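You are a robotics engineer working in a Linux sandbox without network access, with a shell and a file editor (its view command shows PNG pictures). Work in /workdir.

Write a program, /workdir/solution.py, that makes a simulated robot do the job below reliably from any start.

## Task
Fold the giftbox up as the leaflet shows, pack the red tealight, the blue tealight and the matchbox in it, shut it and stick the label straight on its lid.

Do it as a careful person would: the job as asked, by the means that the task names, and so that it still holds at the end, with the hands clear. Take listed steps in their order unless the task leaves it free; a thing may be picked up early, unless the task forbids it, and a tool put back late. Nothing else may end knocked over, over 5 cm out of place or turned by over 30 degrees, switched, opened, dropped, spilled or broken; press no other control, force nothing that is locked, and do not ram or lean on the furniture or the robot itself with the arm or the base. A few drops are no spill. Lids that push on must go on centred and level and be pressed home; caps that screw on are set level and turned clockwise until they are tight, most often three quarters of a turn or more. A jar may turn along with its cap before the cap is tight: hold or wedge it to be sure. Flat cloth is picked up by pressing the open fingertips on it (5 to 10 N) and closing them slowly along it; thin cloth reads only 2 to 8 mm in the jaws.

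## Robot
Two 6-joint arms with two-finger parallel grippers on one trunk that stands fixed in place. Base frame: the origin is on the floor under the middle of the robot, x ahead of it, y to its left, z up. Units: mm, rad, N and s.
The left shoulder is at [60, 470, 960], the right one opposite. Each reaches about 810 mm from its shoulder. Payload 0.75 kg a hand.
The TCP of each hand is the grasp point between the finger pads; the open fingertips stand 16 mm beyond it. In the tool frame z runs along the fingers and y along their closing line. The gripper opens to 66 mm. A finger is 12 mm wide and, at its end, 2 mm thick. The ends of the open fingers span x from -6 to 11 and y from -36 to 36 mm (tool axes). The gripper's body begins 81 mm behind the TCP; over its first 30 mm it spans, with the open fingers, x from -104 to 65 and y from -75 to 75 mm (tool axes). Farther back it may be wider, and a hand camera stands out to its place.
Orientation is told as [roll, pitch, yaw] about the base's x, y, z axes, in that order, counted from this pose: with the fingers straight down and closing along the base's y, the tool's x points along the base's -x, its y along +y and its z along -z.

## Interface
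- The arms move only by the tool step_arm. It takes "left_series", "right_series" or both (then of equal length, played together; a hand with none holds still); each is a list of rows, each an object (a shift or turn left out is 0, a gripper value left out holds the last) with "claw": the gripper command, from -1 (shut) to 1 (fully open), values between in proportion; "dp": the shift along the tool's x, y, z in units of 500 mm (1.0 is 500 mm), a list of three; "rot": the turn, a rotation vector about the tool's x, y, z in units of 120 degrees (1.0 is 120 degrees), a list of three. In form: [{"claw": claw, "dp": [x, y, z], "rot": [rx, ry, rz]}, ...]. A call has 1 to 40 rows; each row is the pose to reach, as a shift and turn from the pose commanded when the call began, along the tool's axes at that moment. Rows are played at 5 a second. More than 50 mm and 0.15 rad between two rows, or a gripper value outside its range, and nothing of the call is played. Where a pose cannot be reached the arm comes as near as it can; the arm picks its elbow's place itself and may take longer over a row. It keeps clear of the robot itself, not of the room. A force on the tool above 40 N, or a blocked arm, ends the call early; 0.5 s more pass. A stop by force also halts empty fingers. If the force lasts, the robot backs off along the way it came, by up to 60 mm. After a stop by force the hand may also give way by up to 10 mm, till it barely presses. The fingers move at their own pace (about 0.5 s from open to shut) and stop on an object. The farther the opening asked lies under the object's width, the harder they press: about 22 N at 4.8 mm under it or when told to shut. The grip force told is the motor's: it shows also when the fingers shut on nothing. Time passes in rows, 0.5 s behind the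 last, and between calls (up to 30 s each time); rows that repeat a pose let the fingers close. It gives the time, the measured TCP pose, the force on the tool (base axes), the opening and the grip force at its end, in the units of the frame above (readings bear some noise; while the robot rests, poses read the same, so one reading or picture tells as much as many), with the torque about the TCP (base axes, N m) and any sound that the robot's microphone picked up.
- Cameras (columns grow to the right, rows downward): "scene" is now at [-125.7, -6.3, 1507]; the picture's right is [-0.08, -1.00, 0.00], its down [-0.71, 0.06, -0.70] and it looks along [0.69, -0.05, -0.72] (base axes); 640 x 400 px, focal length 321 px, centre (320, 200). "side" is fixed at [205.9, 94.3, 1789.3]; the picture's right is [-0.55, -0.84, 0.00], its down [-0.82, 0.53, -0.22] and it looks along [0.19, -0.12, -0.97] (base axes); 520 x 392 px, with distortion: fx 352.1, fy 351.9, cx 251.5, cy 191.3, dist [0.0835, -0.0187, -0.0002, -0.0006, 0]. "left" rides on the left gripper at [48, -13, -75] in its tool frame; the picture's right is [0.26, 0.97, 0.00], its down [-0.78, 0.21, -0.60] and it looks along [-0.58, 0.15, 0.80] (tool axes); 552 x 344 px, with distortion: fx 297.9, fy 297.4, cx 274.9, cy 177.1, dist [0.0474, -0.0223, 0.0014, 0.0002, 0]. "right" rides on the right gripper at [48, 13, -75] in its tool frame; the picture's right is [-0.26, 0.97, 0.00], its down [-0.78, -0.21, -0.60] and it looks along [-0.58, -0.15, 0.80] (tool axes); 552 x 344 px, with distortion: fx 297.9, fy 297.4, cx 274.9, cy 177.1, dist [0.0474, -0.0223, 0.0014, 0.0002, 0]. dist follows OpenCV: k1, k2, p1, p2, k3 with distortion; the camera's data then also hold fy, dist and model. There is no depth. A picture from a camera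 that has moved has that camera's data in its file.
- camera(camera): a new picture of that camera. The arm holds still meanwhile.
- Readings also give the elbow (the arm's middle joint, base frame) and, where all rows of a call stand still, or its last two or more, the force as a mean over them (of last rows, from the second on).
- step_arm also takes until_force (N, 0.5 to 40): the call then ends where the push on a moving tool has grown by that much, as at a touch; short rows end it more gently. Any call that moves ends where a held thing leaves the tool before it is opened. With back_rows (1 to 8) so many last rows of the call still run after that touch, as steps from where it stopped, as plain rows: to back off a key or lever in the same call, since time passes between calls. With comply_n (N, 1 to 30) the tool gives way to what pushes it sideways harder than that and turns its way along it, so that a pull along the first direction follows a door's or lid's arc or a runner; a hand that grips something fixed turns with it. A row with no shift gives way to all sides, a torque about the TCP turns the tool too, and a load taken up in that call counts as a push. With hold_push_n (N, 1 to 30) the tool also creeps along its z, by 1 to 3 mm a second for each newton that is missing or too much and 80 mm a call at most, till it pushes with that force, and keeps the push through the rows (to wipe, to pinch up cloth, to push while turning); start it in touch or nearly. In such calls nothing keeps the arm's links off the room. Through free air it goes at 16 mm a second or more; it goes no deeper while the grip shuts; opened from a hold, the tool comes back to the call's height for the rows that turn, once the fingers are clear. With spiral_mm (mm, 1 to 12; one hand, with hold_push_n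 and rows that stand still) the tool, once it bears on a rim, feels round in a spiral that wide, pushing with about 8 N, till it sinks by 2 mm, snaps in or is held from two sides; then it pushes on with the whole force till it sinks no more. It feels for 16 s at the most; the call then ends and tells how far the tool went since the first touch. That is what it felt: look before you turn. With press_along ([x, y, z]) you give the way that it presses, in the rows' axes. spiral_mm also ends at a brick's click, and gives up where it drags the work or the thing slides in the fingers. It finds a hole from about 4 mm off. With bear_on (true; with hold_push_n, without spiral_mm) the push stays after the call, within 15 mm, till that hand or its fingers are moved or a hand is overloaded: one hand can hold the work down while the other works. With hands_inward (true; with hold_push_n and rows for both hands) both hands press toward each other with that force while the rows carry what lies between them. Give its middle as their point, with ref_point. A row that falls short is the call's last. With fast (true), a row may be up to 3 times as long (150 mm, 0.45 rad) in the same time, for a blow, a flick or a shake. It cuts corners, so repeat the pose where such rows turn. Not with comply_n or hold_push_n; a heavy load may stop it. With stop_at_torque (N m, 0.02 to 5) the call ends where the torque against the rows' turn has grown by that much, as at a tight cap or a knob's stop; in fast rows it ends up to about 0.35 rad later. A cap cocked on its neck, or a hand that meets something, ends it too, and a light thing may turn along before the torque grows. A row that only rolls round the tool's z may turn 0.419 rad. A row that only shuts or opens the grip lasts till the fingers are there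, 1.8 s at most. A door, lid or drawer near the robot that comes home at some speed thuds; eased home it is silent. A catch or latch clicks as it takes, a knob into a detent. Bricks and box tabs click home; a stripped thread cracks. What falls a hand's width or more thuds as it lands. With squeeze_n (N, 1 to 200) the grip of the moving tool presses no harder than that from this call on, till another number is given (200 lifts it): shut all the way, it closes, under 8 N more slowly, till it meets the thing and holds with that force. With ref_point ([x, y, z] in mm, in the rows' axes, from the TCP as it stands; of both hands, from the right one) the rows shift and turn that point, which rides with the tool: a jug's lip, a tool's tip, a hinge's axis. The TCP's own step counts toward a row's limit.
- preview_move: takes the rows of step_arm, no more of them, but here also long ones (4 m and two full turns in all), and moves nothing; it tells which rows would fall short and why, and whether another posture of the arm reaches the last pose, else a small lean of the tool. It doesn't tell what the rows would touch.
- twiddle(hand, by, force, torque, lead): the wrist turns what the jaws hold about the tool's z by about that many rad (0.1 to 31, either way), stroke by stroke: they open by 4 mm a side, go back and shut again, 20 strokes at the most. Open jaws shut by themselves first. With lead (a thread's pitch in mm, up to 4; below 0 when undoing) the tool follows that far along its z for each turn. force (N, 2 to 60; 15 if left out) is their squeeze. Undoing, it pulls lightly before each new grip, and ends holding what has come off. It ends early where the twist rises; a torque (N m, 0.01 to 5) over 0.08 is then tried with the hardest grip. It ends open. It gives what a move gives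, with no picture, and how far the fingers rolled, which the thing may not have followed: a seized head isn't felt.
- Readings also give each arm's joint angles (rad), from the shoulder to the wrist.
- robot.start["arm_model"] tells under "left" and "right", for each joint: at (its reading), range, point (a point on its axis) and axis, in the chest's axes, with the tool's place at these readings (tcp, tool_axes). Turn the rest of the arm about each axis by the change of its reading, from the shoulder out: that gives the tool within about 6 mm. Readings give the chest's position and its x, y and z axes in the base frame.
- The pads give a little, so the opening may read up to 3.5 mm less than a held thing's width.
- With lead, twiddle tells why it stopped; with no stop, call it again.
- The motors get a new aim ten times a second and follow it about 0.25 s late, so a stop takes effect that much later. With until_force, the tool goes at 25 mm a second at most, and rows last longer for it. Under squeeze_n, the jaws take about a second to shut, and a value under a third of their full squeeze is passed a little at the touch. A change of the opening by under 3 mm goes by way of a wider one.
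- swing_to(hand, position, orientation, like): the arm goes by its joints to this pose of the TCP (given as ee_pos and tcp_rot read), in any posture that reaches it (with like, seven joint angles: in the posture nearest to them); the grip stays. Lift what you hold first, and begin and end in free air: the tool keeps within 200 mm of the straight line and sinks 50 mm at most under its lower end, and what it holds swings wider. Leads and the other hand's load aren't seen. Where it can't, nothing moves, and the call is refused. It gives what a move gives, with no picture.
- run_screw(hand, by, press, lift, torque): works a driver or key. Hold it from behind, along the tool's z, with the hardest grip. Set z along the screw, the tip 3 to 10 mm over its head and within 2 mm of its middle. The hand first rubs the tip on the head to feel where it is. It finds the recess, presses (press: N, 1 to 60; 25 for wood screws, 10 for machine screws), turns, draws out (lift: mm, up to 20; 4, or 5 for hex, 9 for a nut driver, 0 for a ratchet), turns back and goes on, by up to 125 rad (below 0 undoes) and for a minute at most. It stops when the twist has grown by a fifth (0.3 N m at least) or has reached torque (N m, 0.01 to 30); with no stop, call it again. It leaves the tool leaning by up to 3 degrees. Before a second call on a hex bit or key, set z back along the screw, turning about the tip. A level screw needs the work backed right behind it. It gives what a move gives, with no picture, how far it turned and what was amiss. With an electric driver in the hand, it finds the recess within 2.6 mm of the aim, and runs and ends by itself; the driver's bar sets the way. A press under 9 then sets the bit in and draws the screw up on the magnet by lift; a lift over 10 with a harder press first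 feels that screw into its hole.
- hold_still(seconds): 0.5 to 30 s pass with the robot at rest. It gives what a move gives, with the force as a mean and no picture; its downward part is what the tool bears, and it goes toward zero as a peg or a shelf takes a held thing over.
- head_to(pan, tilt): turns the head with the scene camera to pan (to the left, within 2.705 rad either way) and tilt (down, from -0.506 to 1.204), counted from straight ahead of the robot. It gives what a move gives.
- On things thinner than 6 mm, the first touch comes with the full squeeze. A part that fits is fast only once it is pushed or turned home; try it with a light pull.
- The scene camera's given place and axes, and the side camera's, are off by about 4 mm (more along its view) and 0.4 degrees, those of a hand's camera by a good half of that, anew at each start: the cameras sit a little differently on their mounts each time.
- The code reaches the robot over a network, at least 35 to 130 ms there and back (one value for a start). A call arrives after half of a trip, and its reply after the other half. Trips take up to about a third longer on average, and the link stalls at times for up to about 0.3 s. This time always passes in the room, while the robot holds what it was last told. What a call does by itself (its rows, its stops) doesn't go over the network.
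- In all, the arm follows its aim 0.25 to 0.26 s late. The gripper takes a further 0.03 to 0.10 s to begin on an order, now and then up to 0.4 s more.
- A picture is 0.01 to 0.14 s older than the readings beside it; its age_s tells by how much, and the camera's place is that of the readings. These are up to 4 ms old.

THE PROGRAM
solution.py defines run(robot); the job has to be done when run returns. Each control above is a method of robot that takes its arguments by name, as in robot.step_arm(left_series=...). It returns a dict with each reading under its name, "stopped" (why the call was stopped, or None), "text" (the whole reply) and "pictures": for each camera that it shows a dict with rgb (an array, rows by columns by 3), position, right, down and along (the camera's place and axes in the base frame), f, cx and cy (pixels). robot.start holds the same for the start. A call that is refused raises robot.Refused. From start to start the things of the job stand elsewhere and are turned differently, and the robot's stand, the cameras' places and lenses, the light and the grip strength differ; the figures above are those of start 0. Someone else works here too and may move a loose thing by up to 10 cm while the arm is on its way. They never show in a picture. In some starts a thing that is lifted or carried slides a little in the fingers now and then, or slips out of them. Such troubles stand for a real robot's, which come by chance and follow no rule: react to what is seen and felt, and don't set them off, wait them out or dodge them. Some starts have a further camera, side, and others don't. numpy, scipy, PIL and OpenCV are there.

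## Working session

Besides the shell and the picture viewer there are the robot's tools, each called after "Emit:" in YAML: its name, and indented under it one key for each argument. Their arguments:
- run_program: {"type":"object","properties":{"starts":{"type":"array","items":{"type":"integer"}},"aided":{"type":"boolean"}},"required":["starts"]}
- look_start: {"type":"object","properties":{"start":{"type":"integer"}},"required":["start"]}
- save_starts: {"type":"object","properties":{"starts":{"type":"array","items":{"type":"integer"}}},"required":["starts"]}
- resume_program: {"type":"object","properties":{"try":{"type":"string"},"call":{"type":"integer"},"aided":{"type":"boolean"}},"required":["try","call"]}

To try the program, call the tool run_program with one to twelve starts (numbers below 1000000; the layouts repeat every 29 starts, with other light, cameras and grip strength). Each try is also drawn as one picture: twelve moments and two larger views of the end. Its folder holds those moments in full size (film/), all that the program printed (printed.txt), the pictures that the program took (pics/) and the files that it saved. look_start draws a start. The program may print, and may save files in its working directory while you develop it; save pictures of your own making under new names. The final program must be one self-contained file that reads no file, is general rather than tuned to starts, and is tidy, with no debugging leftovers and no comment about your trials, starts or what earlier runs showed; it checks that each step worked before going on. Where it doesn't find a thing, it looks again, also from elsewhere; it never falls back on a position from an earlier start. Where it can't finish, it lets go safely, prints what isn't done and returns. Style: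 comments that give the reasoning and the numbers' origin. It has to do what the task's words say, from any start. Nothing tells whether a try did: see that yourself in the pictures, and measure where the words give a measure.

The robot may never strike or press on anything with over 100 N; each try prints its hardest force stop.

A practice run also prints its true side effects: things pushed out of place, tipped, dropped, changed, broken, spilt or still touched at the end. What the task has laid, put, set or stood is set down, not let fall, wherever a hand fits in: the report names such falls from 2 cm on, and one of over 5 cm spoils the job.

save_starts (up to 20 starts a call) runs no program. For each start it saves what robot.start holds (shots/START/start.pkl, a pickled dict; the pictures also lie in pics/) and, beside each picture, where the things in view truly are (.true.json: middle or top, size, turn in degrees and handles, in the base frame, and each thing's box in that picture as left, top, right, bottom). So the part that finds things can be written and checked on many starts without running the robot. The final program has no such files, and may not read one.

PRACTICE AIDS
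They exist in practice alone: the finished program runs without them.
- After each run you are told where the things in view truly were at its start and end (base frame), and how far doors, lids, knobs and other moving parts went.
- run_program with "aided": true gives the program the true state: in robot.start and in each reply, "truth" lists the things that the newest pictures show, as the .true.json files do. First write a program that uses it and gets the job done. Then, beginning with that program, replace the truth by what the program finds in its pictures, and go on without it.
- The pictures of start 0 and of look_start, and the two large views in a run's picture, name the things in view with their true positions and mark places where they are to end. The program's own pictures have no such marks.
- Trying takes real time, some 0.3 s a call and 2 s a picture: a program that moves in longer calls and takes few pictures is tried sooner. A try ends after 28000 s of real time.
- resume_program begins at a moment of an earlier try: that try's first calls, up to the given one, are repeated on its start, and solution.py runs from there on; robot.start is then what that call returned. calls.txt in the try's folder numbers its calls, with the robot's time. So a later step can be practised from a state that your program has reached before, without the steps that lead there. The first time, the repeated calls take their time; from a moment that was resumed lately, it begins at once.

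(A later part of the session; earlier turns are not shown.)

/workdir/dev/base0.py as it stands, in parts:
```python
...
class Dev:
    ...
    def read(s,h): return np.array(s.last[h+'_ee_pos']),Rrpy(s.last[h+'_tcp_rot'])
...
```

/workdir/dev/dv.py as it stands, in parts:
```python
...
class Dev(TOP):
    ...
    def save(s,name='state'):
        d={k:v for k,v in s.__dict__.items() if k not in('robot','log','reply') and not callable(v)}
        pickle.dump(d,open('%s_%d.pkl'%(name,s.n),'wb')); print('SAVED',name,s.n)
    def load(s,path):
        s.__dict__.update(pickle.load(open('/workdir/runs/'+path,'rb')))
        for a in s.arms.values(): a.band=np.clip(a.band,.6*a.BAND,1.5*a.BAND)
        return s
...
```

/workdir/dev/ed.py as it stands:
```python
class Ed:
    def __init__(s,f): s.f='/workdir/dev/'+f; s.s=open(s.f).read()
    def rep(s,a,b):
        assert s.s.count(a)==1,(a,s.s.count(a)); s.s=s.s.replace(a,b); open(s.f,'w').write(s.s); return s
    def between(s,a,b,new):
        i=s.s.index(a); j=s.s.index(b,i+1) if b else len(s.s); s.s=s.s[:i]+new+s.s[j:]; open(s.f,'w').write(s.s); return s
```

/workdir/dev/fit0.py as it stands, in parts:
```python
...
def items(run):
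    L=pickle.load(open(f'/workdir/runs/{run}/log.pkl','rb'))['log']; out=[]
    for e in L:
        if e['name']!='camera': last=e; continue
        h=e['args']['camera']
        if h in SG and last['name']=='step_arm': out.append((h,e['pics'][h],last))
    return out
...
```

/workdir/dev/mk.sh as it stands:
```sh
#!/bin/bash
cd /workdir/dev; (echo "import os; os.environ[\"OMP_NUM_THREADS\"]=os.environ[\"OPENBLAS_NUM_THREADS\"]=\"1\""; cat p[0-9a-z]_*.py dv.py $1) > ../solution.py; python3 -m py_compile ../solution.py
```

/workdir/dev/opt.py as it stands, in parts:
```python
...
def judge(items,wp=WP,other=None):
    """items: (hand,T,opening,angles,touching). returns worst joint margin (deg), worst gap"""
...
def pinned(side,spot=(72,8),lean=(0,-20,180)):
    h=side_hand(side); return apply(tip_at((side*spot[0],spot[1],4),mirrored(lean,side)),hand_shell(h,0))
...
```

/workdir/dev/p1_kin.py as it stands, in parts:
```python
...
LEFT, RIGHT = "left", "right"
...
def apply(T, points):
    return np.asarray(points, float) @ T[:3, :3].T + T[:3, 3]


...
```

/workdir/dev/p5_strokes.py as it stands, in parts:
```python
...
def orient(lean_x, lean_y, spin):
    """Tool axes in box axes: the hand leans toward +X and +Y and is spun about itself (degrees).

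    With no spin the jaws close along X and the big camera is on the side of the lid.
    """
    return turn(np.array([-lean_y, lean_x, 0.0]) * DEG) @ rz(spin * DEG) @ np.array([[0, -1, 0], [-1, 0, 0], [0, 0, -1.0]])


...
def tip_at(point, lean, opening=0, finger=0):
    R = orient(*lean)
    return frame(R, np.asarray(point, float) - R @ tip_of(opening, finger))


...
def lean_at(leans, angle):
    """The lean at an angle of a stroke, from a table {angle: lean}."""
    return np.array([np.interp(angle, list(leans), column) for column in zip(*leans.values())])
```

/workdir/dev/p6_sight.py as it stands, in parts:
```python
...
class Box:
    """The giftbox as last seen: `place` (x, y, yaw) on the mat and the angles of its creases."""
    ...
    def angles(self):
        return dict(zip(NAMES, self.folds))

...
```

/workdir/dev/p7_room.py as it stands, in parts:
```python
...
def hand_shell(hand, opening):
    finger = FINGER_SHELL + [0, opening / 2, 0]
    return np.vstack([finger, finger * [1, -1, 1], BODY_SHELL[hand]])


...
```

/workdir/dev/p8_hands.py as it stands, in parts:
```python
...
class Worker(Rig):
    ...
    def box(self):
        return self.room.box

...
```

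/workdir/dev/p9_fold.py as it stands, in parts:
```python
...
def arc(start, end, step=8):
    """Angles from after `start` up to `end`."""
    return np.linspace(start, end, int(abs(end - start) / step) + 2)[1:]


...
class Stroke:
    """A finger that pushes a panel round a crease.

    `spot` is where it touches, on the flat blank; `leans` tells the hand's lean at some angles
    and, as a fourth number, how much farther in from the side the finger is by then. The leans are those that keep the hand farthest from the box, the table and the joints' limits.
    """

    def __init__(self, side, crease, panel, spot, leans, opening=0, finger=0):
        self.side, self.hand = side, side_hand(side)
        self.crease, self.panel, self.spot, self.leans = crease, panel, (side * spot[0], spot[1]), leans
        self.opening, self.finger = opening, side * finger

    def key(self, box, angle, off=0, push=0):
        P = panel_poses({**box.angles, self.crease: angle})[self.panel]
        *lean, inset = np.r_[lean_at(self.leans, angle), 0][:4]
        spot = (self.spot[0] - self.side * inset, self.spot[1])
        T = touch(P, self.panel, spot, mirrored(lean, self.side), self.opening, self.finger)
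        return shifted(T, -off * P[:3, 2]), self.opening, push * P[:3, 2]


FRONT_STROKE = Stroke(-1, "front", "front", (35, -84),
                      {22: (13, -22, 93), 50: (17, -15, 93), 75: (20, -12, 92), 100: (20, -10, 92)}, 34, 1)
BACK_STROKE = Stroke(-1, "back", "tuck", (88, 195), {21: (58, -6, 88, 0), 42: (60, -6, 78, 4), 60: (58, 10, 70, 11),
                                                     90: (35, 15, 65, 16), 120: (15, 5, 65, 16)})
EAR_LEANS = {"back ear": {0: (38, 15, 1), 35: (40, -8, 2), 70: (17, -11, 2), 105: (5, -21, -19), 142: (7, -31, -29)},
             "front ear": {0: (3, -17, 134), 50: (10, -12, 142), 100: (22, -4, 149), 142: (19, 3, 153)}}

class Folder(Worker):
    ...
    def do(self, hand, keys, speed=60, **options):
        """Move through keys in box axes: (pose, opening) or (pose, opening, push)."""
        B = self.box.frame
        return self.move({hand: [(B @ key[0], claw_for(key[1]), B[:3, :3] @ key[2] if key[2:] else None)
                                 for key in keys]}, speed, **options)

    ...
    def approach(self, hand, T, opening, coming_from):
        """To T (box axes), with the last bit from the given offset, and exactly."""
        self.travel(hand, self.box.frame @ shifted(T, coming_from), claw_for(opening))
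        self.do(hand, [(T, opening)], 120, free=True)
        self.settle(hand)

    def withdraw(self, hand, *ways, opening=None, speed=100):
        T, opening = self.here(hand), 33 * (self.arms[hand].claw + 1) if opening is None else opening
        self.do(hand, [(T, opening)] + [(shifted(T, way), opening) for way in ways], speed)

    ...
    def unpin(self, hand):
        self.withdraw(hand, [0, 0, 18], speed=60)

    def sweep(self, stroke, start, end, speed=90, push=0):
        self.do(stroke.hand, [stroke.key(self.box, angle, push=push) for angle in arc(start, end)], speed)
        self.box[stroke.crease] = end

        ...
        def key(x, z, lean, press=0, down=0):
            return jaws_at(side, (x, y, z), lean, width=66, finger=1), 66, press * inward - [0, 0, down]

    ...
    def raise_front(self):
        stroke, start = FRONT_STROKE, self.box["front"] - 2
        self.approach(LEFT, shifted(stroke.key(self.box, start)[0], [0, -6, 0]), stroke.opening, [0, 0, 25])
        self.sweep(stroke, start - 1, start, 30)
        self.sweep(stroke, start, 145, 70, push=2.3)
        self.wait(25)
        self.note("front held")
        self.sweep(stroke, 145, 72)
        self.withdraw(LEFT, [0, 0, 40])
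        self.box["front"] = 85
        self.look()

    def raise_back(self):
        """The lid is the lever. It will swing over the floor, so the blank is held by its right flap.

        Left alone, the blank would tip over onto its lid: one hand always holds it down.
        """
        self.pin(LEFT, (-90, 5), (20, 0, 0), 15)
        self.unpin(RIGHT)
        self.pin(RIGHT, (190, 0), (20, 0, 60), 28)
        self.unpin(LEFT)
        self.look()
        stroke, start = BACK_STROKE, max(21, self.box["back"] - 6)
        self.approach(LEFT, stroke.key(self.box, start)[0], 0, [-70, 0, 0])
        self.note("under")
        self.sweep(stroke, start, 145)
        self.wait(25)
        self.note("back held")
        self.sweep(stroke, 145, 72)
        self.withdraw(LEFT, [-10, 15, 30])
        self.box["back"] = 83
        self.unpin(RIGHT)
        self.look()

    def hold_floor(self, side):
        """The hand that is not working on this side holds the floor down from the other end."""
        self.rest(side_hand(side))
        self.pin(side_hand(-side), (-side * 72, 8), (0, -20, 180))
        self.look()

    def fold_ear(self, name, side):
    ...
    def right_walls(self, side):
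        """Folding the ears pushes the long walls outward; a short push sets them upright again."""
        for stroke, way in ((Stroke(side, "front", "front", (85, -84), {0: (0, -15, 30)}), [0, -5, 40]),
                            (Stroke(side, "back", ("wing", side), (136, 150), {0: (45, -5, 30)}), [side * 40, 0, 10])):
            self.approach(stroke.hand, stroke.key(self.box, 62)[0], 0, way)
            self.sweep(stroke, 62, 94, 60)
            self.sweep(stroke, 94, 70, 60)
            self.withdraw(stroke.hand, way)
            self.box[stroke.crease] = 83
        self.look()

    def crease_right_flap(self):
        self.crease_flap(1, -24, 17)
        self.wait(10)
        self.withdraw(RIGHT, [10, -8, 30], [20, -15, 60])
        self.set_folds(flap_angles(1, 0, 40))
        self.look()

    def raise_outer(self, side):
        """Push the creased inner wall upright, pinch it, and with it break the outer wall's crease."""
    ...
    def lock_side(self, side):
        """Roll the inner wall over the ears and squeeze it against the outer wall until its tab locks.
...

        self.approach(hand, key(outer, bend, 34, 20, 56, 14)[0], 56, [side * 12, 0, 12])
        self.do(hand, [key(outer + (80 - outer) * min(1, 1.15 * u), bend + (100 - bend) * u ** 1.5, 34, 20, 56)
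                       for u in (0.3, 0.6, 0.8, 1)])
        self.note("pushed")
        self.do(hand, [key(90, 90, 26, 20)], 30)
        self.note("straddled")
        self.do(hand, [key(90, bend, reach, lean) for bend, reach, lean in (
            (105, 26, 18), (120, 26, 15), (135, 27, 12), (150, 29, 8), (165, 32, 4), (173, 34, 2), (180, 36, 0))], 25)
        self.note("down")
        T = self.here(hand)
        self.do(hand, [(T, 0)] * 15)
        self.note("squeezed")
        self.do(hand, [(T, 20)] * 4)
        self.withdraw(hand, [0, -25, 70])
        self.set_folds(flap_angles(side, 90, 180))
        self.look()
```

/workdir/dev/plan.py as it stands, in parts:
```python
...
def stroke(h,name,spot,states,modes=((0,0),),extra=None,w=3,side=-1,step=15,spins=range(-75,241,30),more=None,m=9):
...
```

```bash
cd /workdir/dev; python3 - <<'EOF'
from ed import Ed
e=Ed('p9_fold.py')
e.between('    `spot` is where it touches','    def __init__(self, side, crease','''    `spot` is where it touches, on the flat blank, and `leans` tells the hand's lean at some angles;
    a lean may be followed by how far the finger has slid from the spot by then, inward and toward
    the front. The leans are those that keep the hand farthest from the box, the table and the
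    joints' limits.
    """

''')
e.rep('''        *lean, inset = np.r_[lean_at(self.leans, angle), 0][:4]
        spot = (self.spot[0] - self.side * inset, self.spot[1])
''','''        *lean, inward, forward = np.r_[lean_at(self.leans, angle), 0, 0][:5]
        spot = (self.spot[0] - self.side * inward, self.spot[1] - forward)
''')
e.between('BACK_STROKE = ','EAR_LEANS','''BACK_STROKE = Stroke(-1, "back", "tuck", (88, 195), {
    21: (58, -6, 88, 0, 0), 42: (60, -6, 78, 4, 0), 60: (58, 10, 70, 11, 0), 90: (35, 15, 65, 16, 0),
    120: (15, 5, 65, 16, 0), 136: (15, 5, 65, 16, 10), 146: (15, 5, 65, 16, 88)})
''')
e.rep('''        self.sweep(stroke, start, 145, 70, push=2.3)''','''        self.sweep(stroke, start, 160, 70, push=2.3)''').rep('''        self.sweep(stroke, 145, 72)
        self.withdraw(LEFT, [0, 0, 40])
        self.box["front"] = 85''','''        self.sweep(stroke, 160, 78)
        self.withdraw(LEFT, [0, 0, 40])
        self.box["front"] = 92''')
e.rep("self.sweep(stroke, start, 145)","self.sweep(stroke, start, 157)").rep("self.sweep(stroke, 145, 72)","self.sweep(stroke, 157, 78)").rep('''self.box["back"] = 83
        self.unpin''','''self.box["back"] = 91
        self.unpin''')
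e.rep("in arc(start, end)], speed)\n        self.box[stroke","in arc(start, end, 5)], speed)\n        self.box[stroke")
e.rep("self.box[stroke.crease] = 83","self.box[stroke.crease] = 89")
e.rep("self.approach(stroke.hand, stroke.key(self.box, 62)[0], 0, way)\n            self.sweep(stroke, 62, 94, 60)\n            self.sweep(stroke, 94, 70, 60)","self.approach(stroke.hand, stroke.key(self.box, 70)[0], 0, way)\n            self.sweep(stroke, 70, 96, 60)\n            self.sweep(stroke, 96, 76, 60)")
e.rep("(173, 34, 2), (180, 36, 0))], 25)","(173, 35, 2), (180, 39, 0))], 25)")
e.rep("self.do(hand, [(T, 0)] * 15)","self.do(hand, [(T, 3.5)] * 15)")
EOF
cat > t.py <<'EOF'
exec(open('/workdir/dev/opt.py').read())
flap=apply(tip_at((190,0,4),(20,0,60)),hand_shell(RIGHT,0)); floor=apply(tip_at((42,18,4),(20,0,-40)),hand_shell(RIGHT,0))
b=Box((0,0,0)); b['top',-1]=40; b['back']=28
for a in(130,145,160):
    b['front']=a; T=FRONT_STROKE.key(b,a)[0]; print(a,judge([(LEFT,T,34,b.angles,['front'])],other=floor),judge([(RIGHT,tip_at((42,18,4),(20,0,-40)),0,b.angles,['floor'])]))
b['front']=92
for a in(130,140,146,157):
    b['back']=a; T=BACK_STROKE.key(b,a)[0]; print(a,judge([(LEFT,T,0,b.angles,['tuck','lid'])],other=flap),judge([(RIGHT,tip_at((190,0,4),(20,0,60)),0,b.angles,[('inner',1)])]))
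EOF
python3 t.py
cat > f1.py <<'EOF'
def run(robot):
    g=Dev(robot).load('070_start13/state_104.pkl'); g.pictures=('scene','left','right')
    g.raise_front(); g.save(); g.raise_back(); g.save()
    for side in(-1,1):
        g.hold_floor(side)
        g.fold_ear('back ear',side); g.fold_ear('front ear',side); g.save()
        if side<0: g.unpin(RIGHT)
    g.right_walls(1)
    g.crease_right_flap(); g.raise_outer(1); g.save()
    g.lock_side(1); g.save()
    g.unpin(LEFT); g.hold_floor(-1)
    g.raise_outer(-1); g.save(); g.lock_side(-1); g.save()
EOF
./mk.sh f1.py
```

```text
130 ((17, 'sing', 0, (385, 77)), (24, 'floor', 0)) ((10, 'hi2', 0, (415, 77)), (11, 'front', 0))
145 ((17, 'sing', 0, (385, 77)), (17, 'other', 0)) ((10, 'hi2', 0, (415, 77)), (8, 'front', 0))
160 ((16, 'sing', 0, (385, 77)), (11, 'floor', 0)) ((10, 'hi2', 0, (415, 77)), (7, 'front', 0))
130 ((34, 'hi2', 0, (385, -61)), (27, "('wing', -1)", 0)) ((25, 'sing', 0, (385, -61)), (16, "('top', 1)", 0))
140 ((30, 'hi2', 0, (385, -61)), (21, 'front', 0)) ((25, 'sing', 0, (385, -61)), (16, "('top', 1)", 0))
146 ((23, 'hi2', 0, (385, -61)), (10, 'back', 0)) ((25, 'sing', 0, (385, -61)), (16, "('top', 1)", 0))
157 ((23, 'hi2', 0, (385, -61)), (9, 'back', 0)) ((25, 'sing', 0, (385, -61)), (16, "('top', 1)", 0))
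```

Emit:
resume_program:
  try: "070_start13"
  call: 104
  aided: true

```text
start 13: the program ran to its end; ended at 616 s after 206 calls; force stops 1, the hardest at 40 N; side effects: giftbox is still touched; picture: runs/079_start13/film.png
truly, at the start (base frame, mm): giftbox middle [386.0, -19.0, 749.0], turned -90.0 degrees; red tealight middle [321.0, 325.0, 759.0], turned -3.0 degrees; giftbox inside top [390.0, -19.0, 750.0], turned -90.0 degrees; blue tealight middle [585.0, 296.0, 759.0], turned 100.0 degrees; matchbox middle [468.0, 309.0, 756.0], turned -104.0 degrees; label middle [441.0, -324.0, 823.0], turned -90.0 degrees; giftbox front wall middle [317.0, -19.0, 749.0], turned to 0.0 degrees (shut 90.0, open 0.0); giftbox right front ear middle [319.0, -152.0, 749.0], turned to -0.0 degrees (shut 90.0, open 0.0); giftbox right outer wall middle [387.0, -159.0, 749.0], turned to 0.0 degrees (shut 90.0, open 0.0); giftbox left inner wall middle [386.0, 171.0, 749.0], turned to -0.0 degrees (shut 90.0, open 0.0); giftbox right wall top middle [387.0, -185.0, 749.0], turned to -0.0 degrees (shut 90.0, open 0.0); giftbox left wall top middle [386.0, 146.0, 749.0], turned to -0.0 degrees (shut 90.0, open 0.0); giftbox right inner wall middle [387.0, -210.0, 749.0], turned to -0.0 degrees (shut 90.0, open 0.0); giftbox left outer wall middle [386.0, 120.0, 749.0], turned to 0.0 degrees (shut 90.0, open 0.0); giftbox back wall middle [456.0, -19.0, 749.0], turned to -0.0 degrees (shut 90.0, open 0.0); giftbox right back ear middle [454.0, -152.0, 749.0], turned to 0.0 degrees (shut 90.0, open 0.0)
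truly, at the end (base frame, mm): giftbox middle [389.0, 47.0, 749.0], turned -86.0 degrees; red tealight middle [322.0, 325.0, 759.0], turned -3.0 degrees; giftbox inside top [393.0, 47.0, 750.0], turned -86.0 degrees; blue tealight middle [586.0, 296.0, 759.0], turned 100.0 degrees; matchbox middle [469.0, 309.0, 756.0], turned -104.0 degrees; label middle [442.0, -324.0, 823.0], turned -90.0 degrees; giftbox right inner wall middle [397.0, -64.0, 774.0], turned to 96.5 degrees (shut 90.0, open 0.0); giftbox right outer wall middle [397.0, -69.0, 773.0], turned to 89.3 degrees (shut 90.0, open 0.0); giftbox right wall top middle [397.0, -67.0, 796.0], turned to 82.5 degrees (shut 90.0, open 0.0); giftbox right front ear middle [367.0, -69.0, 773.0], turned to 89.3 degrees (shut 90.0, open 0.0); giftbox left inner wall middle [379.0, 170.0, 798.0], turned to 61.4 degrees (shut 90.0, open 0.0); green project board middle [452.0, -19.0, 744.0], turned -90.0 degrees; giftbox left front ear middle [350.0, 161.0, 773.0], turned to 80.3 degrees (shut 90.0, open 0.0); giftbox left wall top middle [378.0, 192.0, 788.0], turned to 46.4 degrees (shut 90.0, open 0.0); giftbox left lid wing middle [424.0, 163.0, 844.0], turned to 70.5 degrees (shut 90.0, open 0.0); giftbox left outer wall middle [379.0, 177.0, 767.0], turned to 50.6 degrees (shut 90.0, open 0.0)
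truly, parts that move: giftbox front wall turns from 90 (shut) to 0 (open) degrees: 0 at the start, 0 to 151 on the way, 81.7 at the end; giftbox right front ear turns from 90 (shut) to 0 (open) degrees: -0 at the start, -33.7 to 145 on the way, 89.3 at the end; giftbox right outer wall turns from 90 (shut) to 0 (open) degrees: 0 at the start, -0.4 to 90.5 on the way, 89.3 at the end; giftbox left inner wall turns from 90 (shut) to 0 (open) degrees: -0 at the start, -0 to 108 on the way, 61.4 at the end; giftbox right wall top turns from 90 (shut) to 0 (open) degrees: -0 at the start, -0.8 to 84 on the way, 82.5 at the end; giftbox left wall top turns from 90 (shut) to 0 (open) degrees: -0 at the start, -0 to 77.9 on the way, 46.4 at the end; giftbox right inner wall turns from 90 (shut) to 0 (open) degrees: -0 at the start, -0 to 96.5 on the way, 96.5 at the end; giftbox left outer wall turns from 90 (shut) to 0 (open) degrees: 0 at the start, -0.1 to 90.6 on the way, 50.6 at the end
 75, Rwing 13, b 80, box off [-0.9  4.   2. ] t0
210 look: fold_ear t439 r e[1.5 1.7 0.4] F[-5  4 -2] o0.0  | Rfear 86, f 81
SAVED state 210
227 look: right_walls t464 r e[1.  1.2 0.7] F[-2  6 -3] o0.0  | Rwing 16, b 91, f 90
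235 under t478 r e[4.5 3.2 0.3] F[ 7 -4  7] o66.0  | Rout 2
236 lifted t480 r e[2.3 1.4 0.8] F[ 2 -1 -3] o38.0  | Rin 10, Rout 16, Rtop 11, b 89
237 creased t484 r e[1.5 2.7 1.5] F[ 5 -3  3] o20.0  | Rin 19, Rout 2, Rtop 58
242 look: crease_right_flap t496 r e[1.1 2.7 2.9] F[-4  4 -2] o19.9  | Rin 7, Rtop 32
247 upright t509 r e[ 0.5  1.2 -1. ] F[ 5 -4  1] o24.1  | Rin 16, Rout 8, Rtop 61
251 pinched t513 r e[ 0.2 -0.1  0. ] F[-4  5  0] o0.9  | Rtop 65
253 raised t522 r e[-0.3 -0.9 -2.6] F[ 6 -3 -3] o0.9  | Rbear 86, Rfear 88, Rin 6, Rout 75, Rtop 25
257 look: raise_outer t526 r e[ 0.8 -0.5  0.4] F[ 0  0 -3] o23.8  | Rfear 86, Rin 7, Rtop 31, b 82
SAVED state 257
263 pushed t535 r e[1.  1.1 2.4] F[ 4 -4  3] o56.1  | Rbear 88, Rfear 89, Rin 16, Rout 86, Rtop 77
264 straddled t536 r e[ 2.7 -1.6 -0.9] F[ 6 -6  0] o34.5  | Rbear 93, Rout 90, Rtop 79
   STOP 265 stopped in row 27 (right hand): the held thing left the tool; the commanded pose is now the measured one
265 down t542 r e[0. 0. 0.] F[-5  4 -2] o7.9  | Rbear 89, Rin 96, Rtop 84, f 89
266 squeezed t546 r e[ 0.9 -0.5 -0. ] F[-3  2  0] o6.0  | 
271 look: lock_side t550 r e[2.2 1.  1.8] F[-5  4 -2] o19.6  | 
SAVED state 271
285 look: hold_floor t568 r e[-0.8  0.9  1.5] F[ 6 -5 23] o0.0  | 
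288 upright t576 l e[-0.5 -0.7 -1.9] F[-5 -2  1] o24.0  | Lin 15, Lout 10, Ltop 59
290 pinched t579 l e[-0.2 -0.4 -0.8] F[0 1 2] o0.7  | Lout 8, Ltop 64
292 raised t588 l e[-0.5 -0.3 -1.6] F[-4 -2 -3] o0.7  | Lfear 86, Lin 6, Lout 74, Ltop 25, Lwing 81, box off [-1.   0.1  0. ] t1
296 look: raise_outer t592 l e[1.6 0.4 0.2] F[-1  0 -3] o23.6  | Ltop 31, Lwing 48, f 82
SAVED state 296
302 pushed t601 l e[0.9 0.9 0.6] F[-2 -2  2] o56.0  | Lbear 88, Lfear 88, Lin 17, Lout 85, Ltop 78
303 straddled t602 l e[-2.9 -1.5 -1.8] F[-6 -5  4] o35.0  | Lbear 92, Lfear 91, Lin 16, Lout 91
   STOP 304 stopped in row 27 (left hand): the held thing left the tool; the commanded pose is now the measured one
304 down t609 l e[0. 0. 0.] F[1 0 1] o8.0  | Lbear 89, Lin 105, Ltop 73
305 squeezed t612 l e[-0.9 -0.2 -0.1] F[1 1 0] o5.5  | Lin 108
310 look: lock_side t615 l e[-1.4 -0.9 -2.4] F[ 2  1 -1] o19.6  | Lfear 80, Lin 61, Lout 51, Ltop 46, Lwing 70, box off [-2.1 -0.9  1. ] t0
BAD {('outer', -1): 51}
SAVED state 310
```

```bash
cd /workdir; head -22 runs/079_start13/printed.txt | cut -c1-200
```

```text
110 front held t214 l e[ 8.7 -3.4  4.1] F[-1 -5  7] o34.5  | Lfear -34, Lout 3, Rfear -34, f 151
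115 look: raise_front t219 l e[ 1.2 -0.3  1.8] F[ 0  0 -3] o34.2  | Lfear -17, Rfear -17, f 90
SAVED state 115
128 look: raise_back t236 l e[-0.   0.6  1.6] F[ 1  1 -3] o0.4  | 
134 under t247 l e[-1.1  0.4 -0.7] F[ 1  2 -2] o0.4  | 
136 back held t280 l e[2.8 1.5 3.9] F[0 0 7] o0.4  | Lbear -28, Rbear -28, b 152, box off [-0. -2.  0.] t0, lid 2
142 look: raise_back t286 r e[-0.5  0.7  3. ] F[ 1 -1 -3] o0.3  | Rbear -13, box off [-0.1 -3.   0. ] t0
SAVED state 142
152 look: hold_floor t301 r e[ 0.2 -0.4  1.5] F[ 1 -1 21] o0.3  | b 91, f 86
164 look: fold_ear t330 l e[ 0.9 -0.1  2.1] F[ 2  3 -3] o0.0  | Lbear 80, Lwing 48, b 78
   STOP 170 stopped in row 21 (left hand): the force on the tool passed its limit at 40 N (the readings are from after the
176 look: fold_ear t360 l e[-0.1  0.5  0.4] F[ 3  3 -2] o0.0  | Lfear 70, f 84
SAVED state 176
187 look: hold_floor t377 l e[ 1.4 -0.  -0.5] F[-2 -1 20] o0.0  | lid -0
198 look: fold_ear t406 r e[ 0.2 -0.2  1.4] F[-4  5 -2] o0.0  | Rbear 75, Rwing 13, b 80, box off [-0.9  4.   2. ] t0
210 look: fold_ear t439 r e[1.5 1.7 0.4] F[-5  4 -2] o0.0  | Rfear 86, f 81
SAVED state 210
227 look: right_walls t464 r e[1.  1.2 0.7] F[-2  6 -3] o0.0  | Rwing 16, b 91, f 90
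235 under t478 r e[4.5 3.2 0.3] F[ 7 -4  7] o66.0  | Rout 2
236 lifted t480 r e[2.3 1.4 0.8] F[ 2 -1 -3] o38.0  | Rin 10, Rout 16, Rtop 11, b 89
237 creased t484 r e[1.5 2.7 1.5] F[ 5 -3  3] o20.0  | Rin 19, Rout 2, Rtop 58
242 look: crease_right_flap t496 r e[1.1 2.7 2.9] F[-4  4 -2] o19.9  | Rin 7, Rtop 32
```

```bash
cd /workdir/dev; cat >> opt.py <<'EOF'
def plan_path(make,stations,grid,cap=16,maxturn=40,turncost=.02,jw=.8,**k):
    """make(station,*p) -> items; DP over the grid for the best worst-case margin"""
    ps=list(itertools.product(*grid)); Rs=np.array([orient(*p[:3]) for p in ps]); sc=[]; info=[]
    for st in stations:
        r=[judge(make(st,*p),**k) for p in ps]; info.append(r); sc.append(np.array([min(J[0]*jw,G[0],cap) for J,G in r]))
    D=np.degrees(np.arccos(np.clip((np.einsum('aij,bij->ab',Rs,Rs)-1)/2,-1,1))); P=np.array(ps,float); D=np.where(abs(P[:,None,2]-P[None,:,2])>100,999,D)
    cost=[(cap-s)**2/10 for s in sc]; acc=cost[0]; back=[]
    for c in cost[1:]:
        M=acc[:,None]+turncost*D**2/10+1e3*(D>maxturn); back.append(M.argmin(0)); acc=M.min(0)+c
    i=acc.argmin(); path=[i]
    for b in back[::-1]: i=b[i]; path.append(i)
    for st,i,r in zip(stations,path[::-1],info): print(' ',st,ps[i],r[i][0][:2],r[i][1][:2])
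def box_with(angles):
    b=Box((0,0,0))
    for n,a in angles.items(): b[n]=a
    return b
EOF
cat > t.py <<'EOF'
exec(open('/workdir/dev/opt.py').read())
name=sys.argv[1]; y=67 if name=='back ear' else -67
def make(a,lx,ly,sp):
    out=[]
    for s in(-1,1):
        A={'front':90,'back':91,('top',-1):33,('inner',-1):8,('outer',-1):3,(name,s):a}
        if name=='front ear': A['back ear',s]=92
        else: A['front ear',s]=-15
        S=Stroke(s,(name,s),(name,s),(146,y+(6 if y>0 else -4)),{0:(lx,ly,sp)}); out.append((S.hand,S.key(box_with(A),a)[0],0,A,[(name,s)]))
    return out
oth=[pinned(1),pinned(-1)]
grid=[(-5,5,15,25,35,45),(-38,-30,-20,-10,0,12),range(-60,61,20) if y>0 else range(90,211,20)]
print(name); plan_path(make,(-22,10,45,80,110,135,160),grid,other=lambda k:oth[k],cap=18)
EOF
export OMP_NUM_THREADS=1; (python3 t.py "back ear" > o1.txt &  python3 t.py "front ear" > o2.txt; wait); cat o1.txt o2.txt
```

```text
back ear
  -22 (45, 0, 0) (22, 'hi2') (16, "('wing', -1)")
  10 (35, -10, 0) (17, 'sing') (12, "('wing', -1)")
  45 (5, -38, -20) (13, 'sing') (14, 'tuck')
  80 (-5, -38, -20) (24, 'hi2') (16, "('front ear', -1)")
  110 (5, -30, -20) (14, 'sing') (14, 'tuck')
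  135 (5, -38, -20) (18, 'sing') (10, 'front')
  160 (5, -38, -40) (11, 'hi6') (7, 'tuck')
front ear
  -22 (5, 0, 150) (29, 'sing') (22, "('outer', -1)")
  10 (5, 0, 150) (30, 'sing') (20, "('outer', -1)")
  45 (5, -10, 150) (21, 'sing') (14, 'front')
  80 (5, -10, 150) (23, 'sing') (12, 'lid')
  110 (-5, -20, 170) (24, 'hi2') (10, "('back ear', -1)")
  135 (5, -10, 170) (24, 'hi2') (8, "('wing', 1)")
  160 (5, 0, 170) (19, 'hi2') (4, 'tuck')
```

```bash
cd /workdir/dev; cat > t.py <<'EOF'
exec(open('/workdir/dev/opt.py').read())
name=sys.argv[1]; y=67 if name=='back ear' else -67; lo,hi=int(sys.argv[2]),int(sys.argv[3])
def make(a,lx,ly,sp):
    out=[]
    for s in(-1,1):
        A={'front':90,'back':np.interp(a,[0,70,110,150],[94,94,88,84]) if y>0 else 86,('top',-1):33,('inner',-1):8,('outer',-1):3,(name,s):a}
        if name=='front ear': A['back ear',s]=85
        else: A['front ear',s]=-15
        S=Stroke(s,(name,s),(name,s),(147,y+(2 if y>0 else -2)),{0:(lx,ly,sp)}); out.append((S.hand,S.key(box_with(A),a)[0],0,A,[(name,s)]))
    return out
oth=[pinned(1),pinned(-1)]
grid=[(-5,5,15,25,35,45,55),(-38,-30,-20,-10,0,12),range(lo,hi+1,20)]
print(name,lo,hi); plan_path(make,(-20,5,30,55,80,105,130,150),grid,other=lambda k:oth[k],cap=20,maxturn=32)
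EOF
export OMP_NUM_THREADS=1; (python3 t.py "back ear" -40 40 > o1.txt &  python3 t.py "back ear" 100 200 > o2.txt; wait); cat o1.txt o2.txt; python3 t.py "front ear" 130 190
```

```text
back ear -40 40
  -20 (45, 0, 20) (22, 'hi2') (15, "('inner', -1)")
  5 (35, 0, 0) (25, 'hi2') (14, "('wing', -1)")
  30 (35, -10, 0) (15, 'sing') (12, "('inner', -1)")
  55 (5, -20, 0) (14, 'sing') (9, "('wing', -1)")
  80 (-5, -30, -20) (24, 'hi2') (14, "('outer', -1)")
  105 (5, -30, -20) (14, 'sing') (16, "('front ear', -1)")
  130 (5, -38, 0) (18, 'sing') (15, 'front')
  150 (5, -38, 0) (18, 'sing') (12, 'other')
back ear 100 200
  -20 (35, 12, 120) (17, 'hi2') (18, "('wing', -1)")
  5 (35, 0, 120) (26, 'hi2') (11, "('inner', -1)")
  30 (15, -20, 120) (4, 'sing') (3, "('wing', -1)")
  55 (5, -38, 140) (15, 'sing') (11, 'lid')
  80 (-5, -30, 160) (24, 'hi2') (13, "('wing', -1)")
  105 (-5, -30, 180) (21, 'hi2') (12, 'front')
  130 (5, -30, 180) (15, 'sing') (17, "('wing', -1)")
  150 (5, -30, 180) (16, 'sing') (12, 'other')
front ear 130 190
  -20 (5, 0, 170) (28, 'sing') (20, "('outer', -1)")
  5 (5, 0, 170) (29, 'sing') (19, "('outer', -1)")
  30 (5, 0, 170) (29, 'hi2') (19, "('outer', -1)")
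  55 (15, 0, 170) (19, 'lo6') (18, "('outer', -1)")
  80 (5, -10, 150) (22, 'sing') (15, 'front')
  105 (15, -10, 170) (14, 'sing') (11, "('back ear', -1)")
  130 (5, -10, 190) (24, 'hi2') (11, "('wing', -1)")
  150 (5, 0, 170) (18, 'hi2') (8, 'front')
```

```bash
cd /workdir; ls; ls dev; wc -l dev/p*.py dev/dv.py
```

```text
__pycache__
dev
mont.py
pics
runs
shots
solution.py
start0
tab.py
base0.py
cal4.pkl
cal4.py
design.py
devlib.py
dry.py
dv.py
e1.py
e10.py
e11.py
e12.py
e13.py
e14.py
e15.py
e16.py
e17.py
e18.py
e19.py
e2.py
e20.py
e21.py
e22.py
e23.py
e24.py
e25.py
e26.py
e27.py
e28.py
e29.py
e3.py
e30.py
e31.py
e32.py
e33.py
e34.py
e35.py
e36.py
e37.py
e38.py
e39.py
e4.py
e40.py
e41.py
e42.py
e43.py
e44.py
e45.py
e46.py
e47.py
e48.py
e49.py
e5.py
e50.py
e51.py
e6.py
e7.py
e8.py
e9.py
ed.py
f0.pkl
f1.py
f2.py
fit0.py
fit1.py
hull.py
idk.py
idn.py
lab_head.py
lay.py
lib.py
mk.sh
o1.txt
o2.txt
opt.py
p1_kin.py
p2_arm.py
p3_rig.py
p4_shapes.py
p5_strokes.py
p6_sight.py
p7_room.py
p8_hands.py
p9_fold.py
plan.py
rect.py
sv.py
t.py
t2.py
util.py
  125 dev/p1_kin.py
   97 dev/p2_arm.py
  115 dev/p3_rig.py
  110 dev/p4_shapes.py
   57 dev/p5_strokes.py
  270 dev/p6_sight.py
  117 dev/p7_room.py
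  100 dev/p8_hands.py
  333 dev/p9_fold.py
  116 dev/plan.py
   98 dev/dv.py
 1538 total
```

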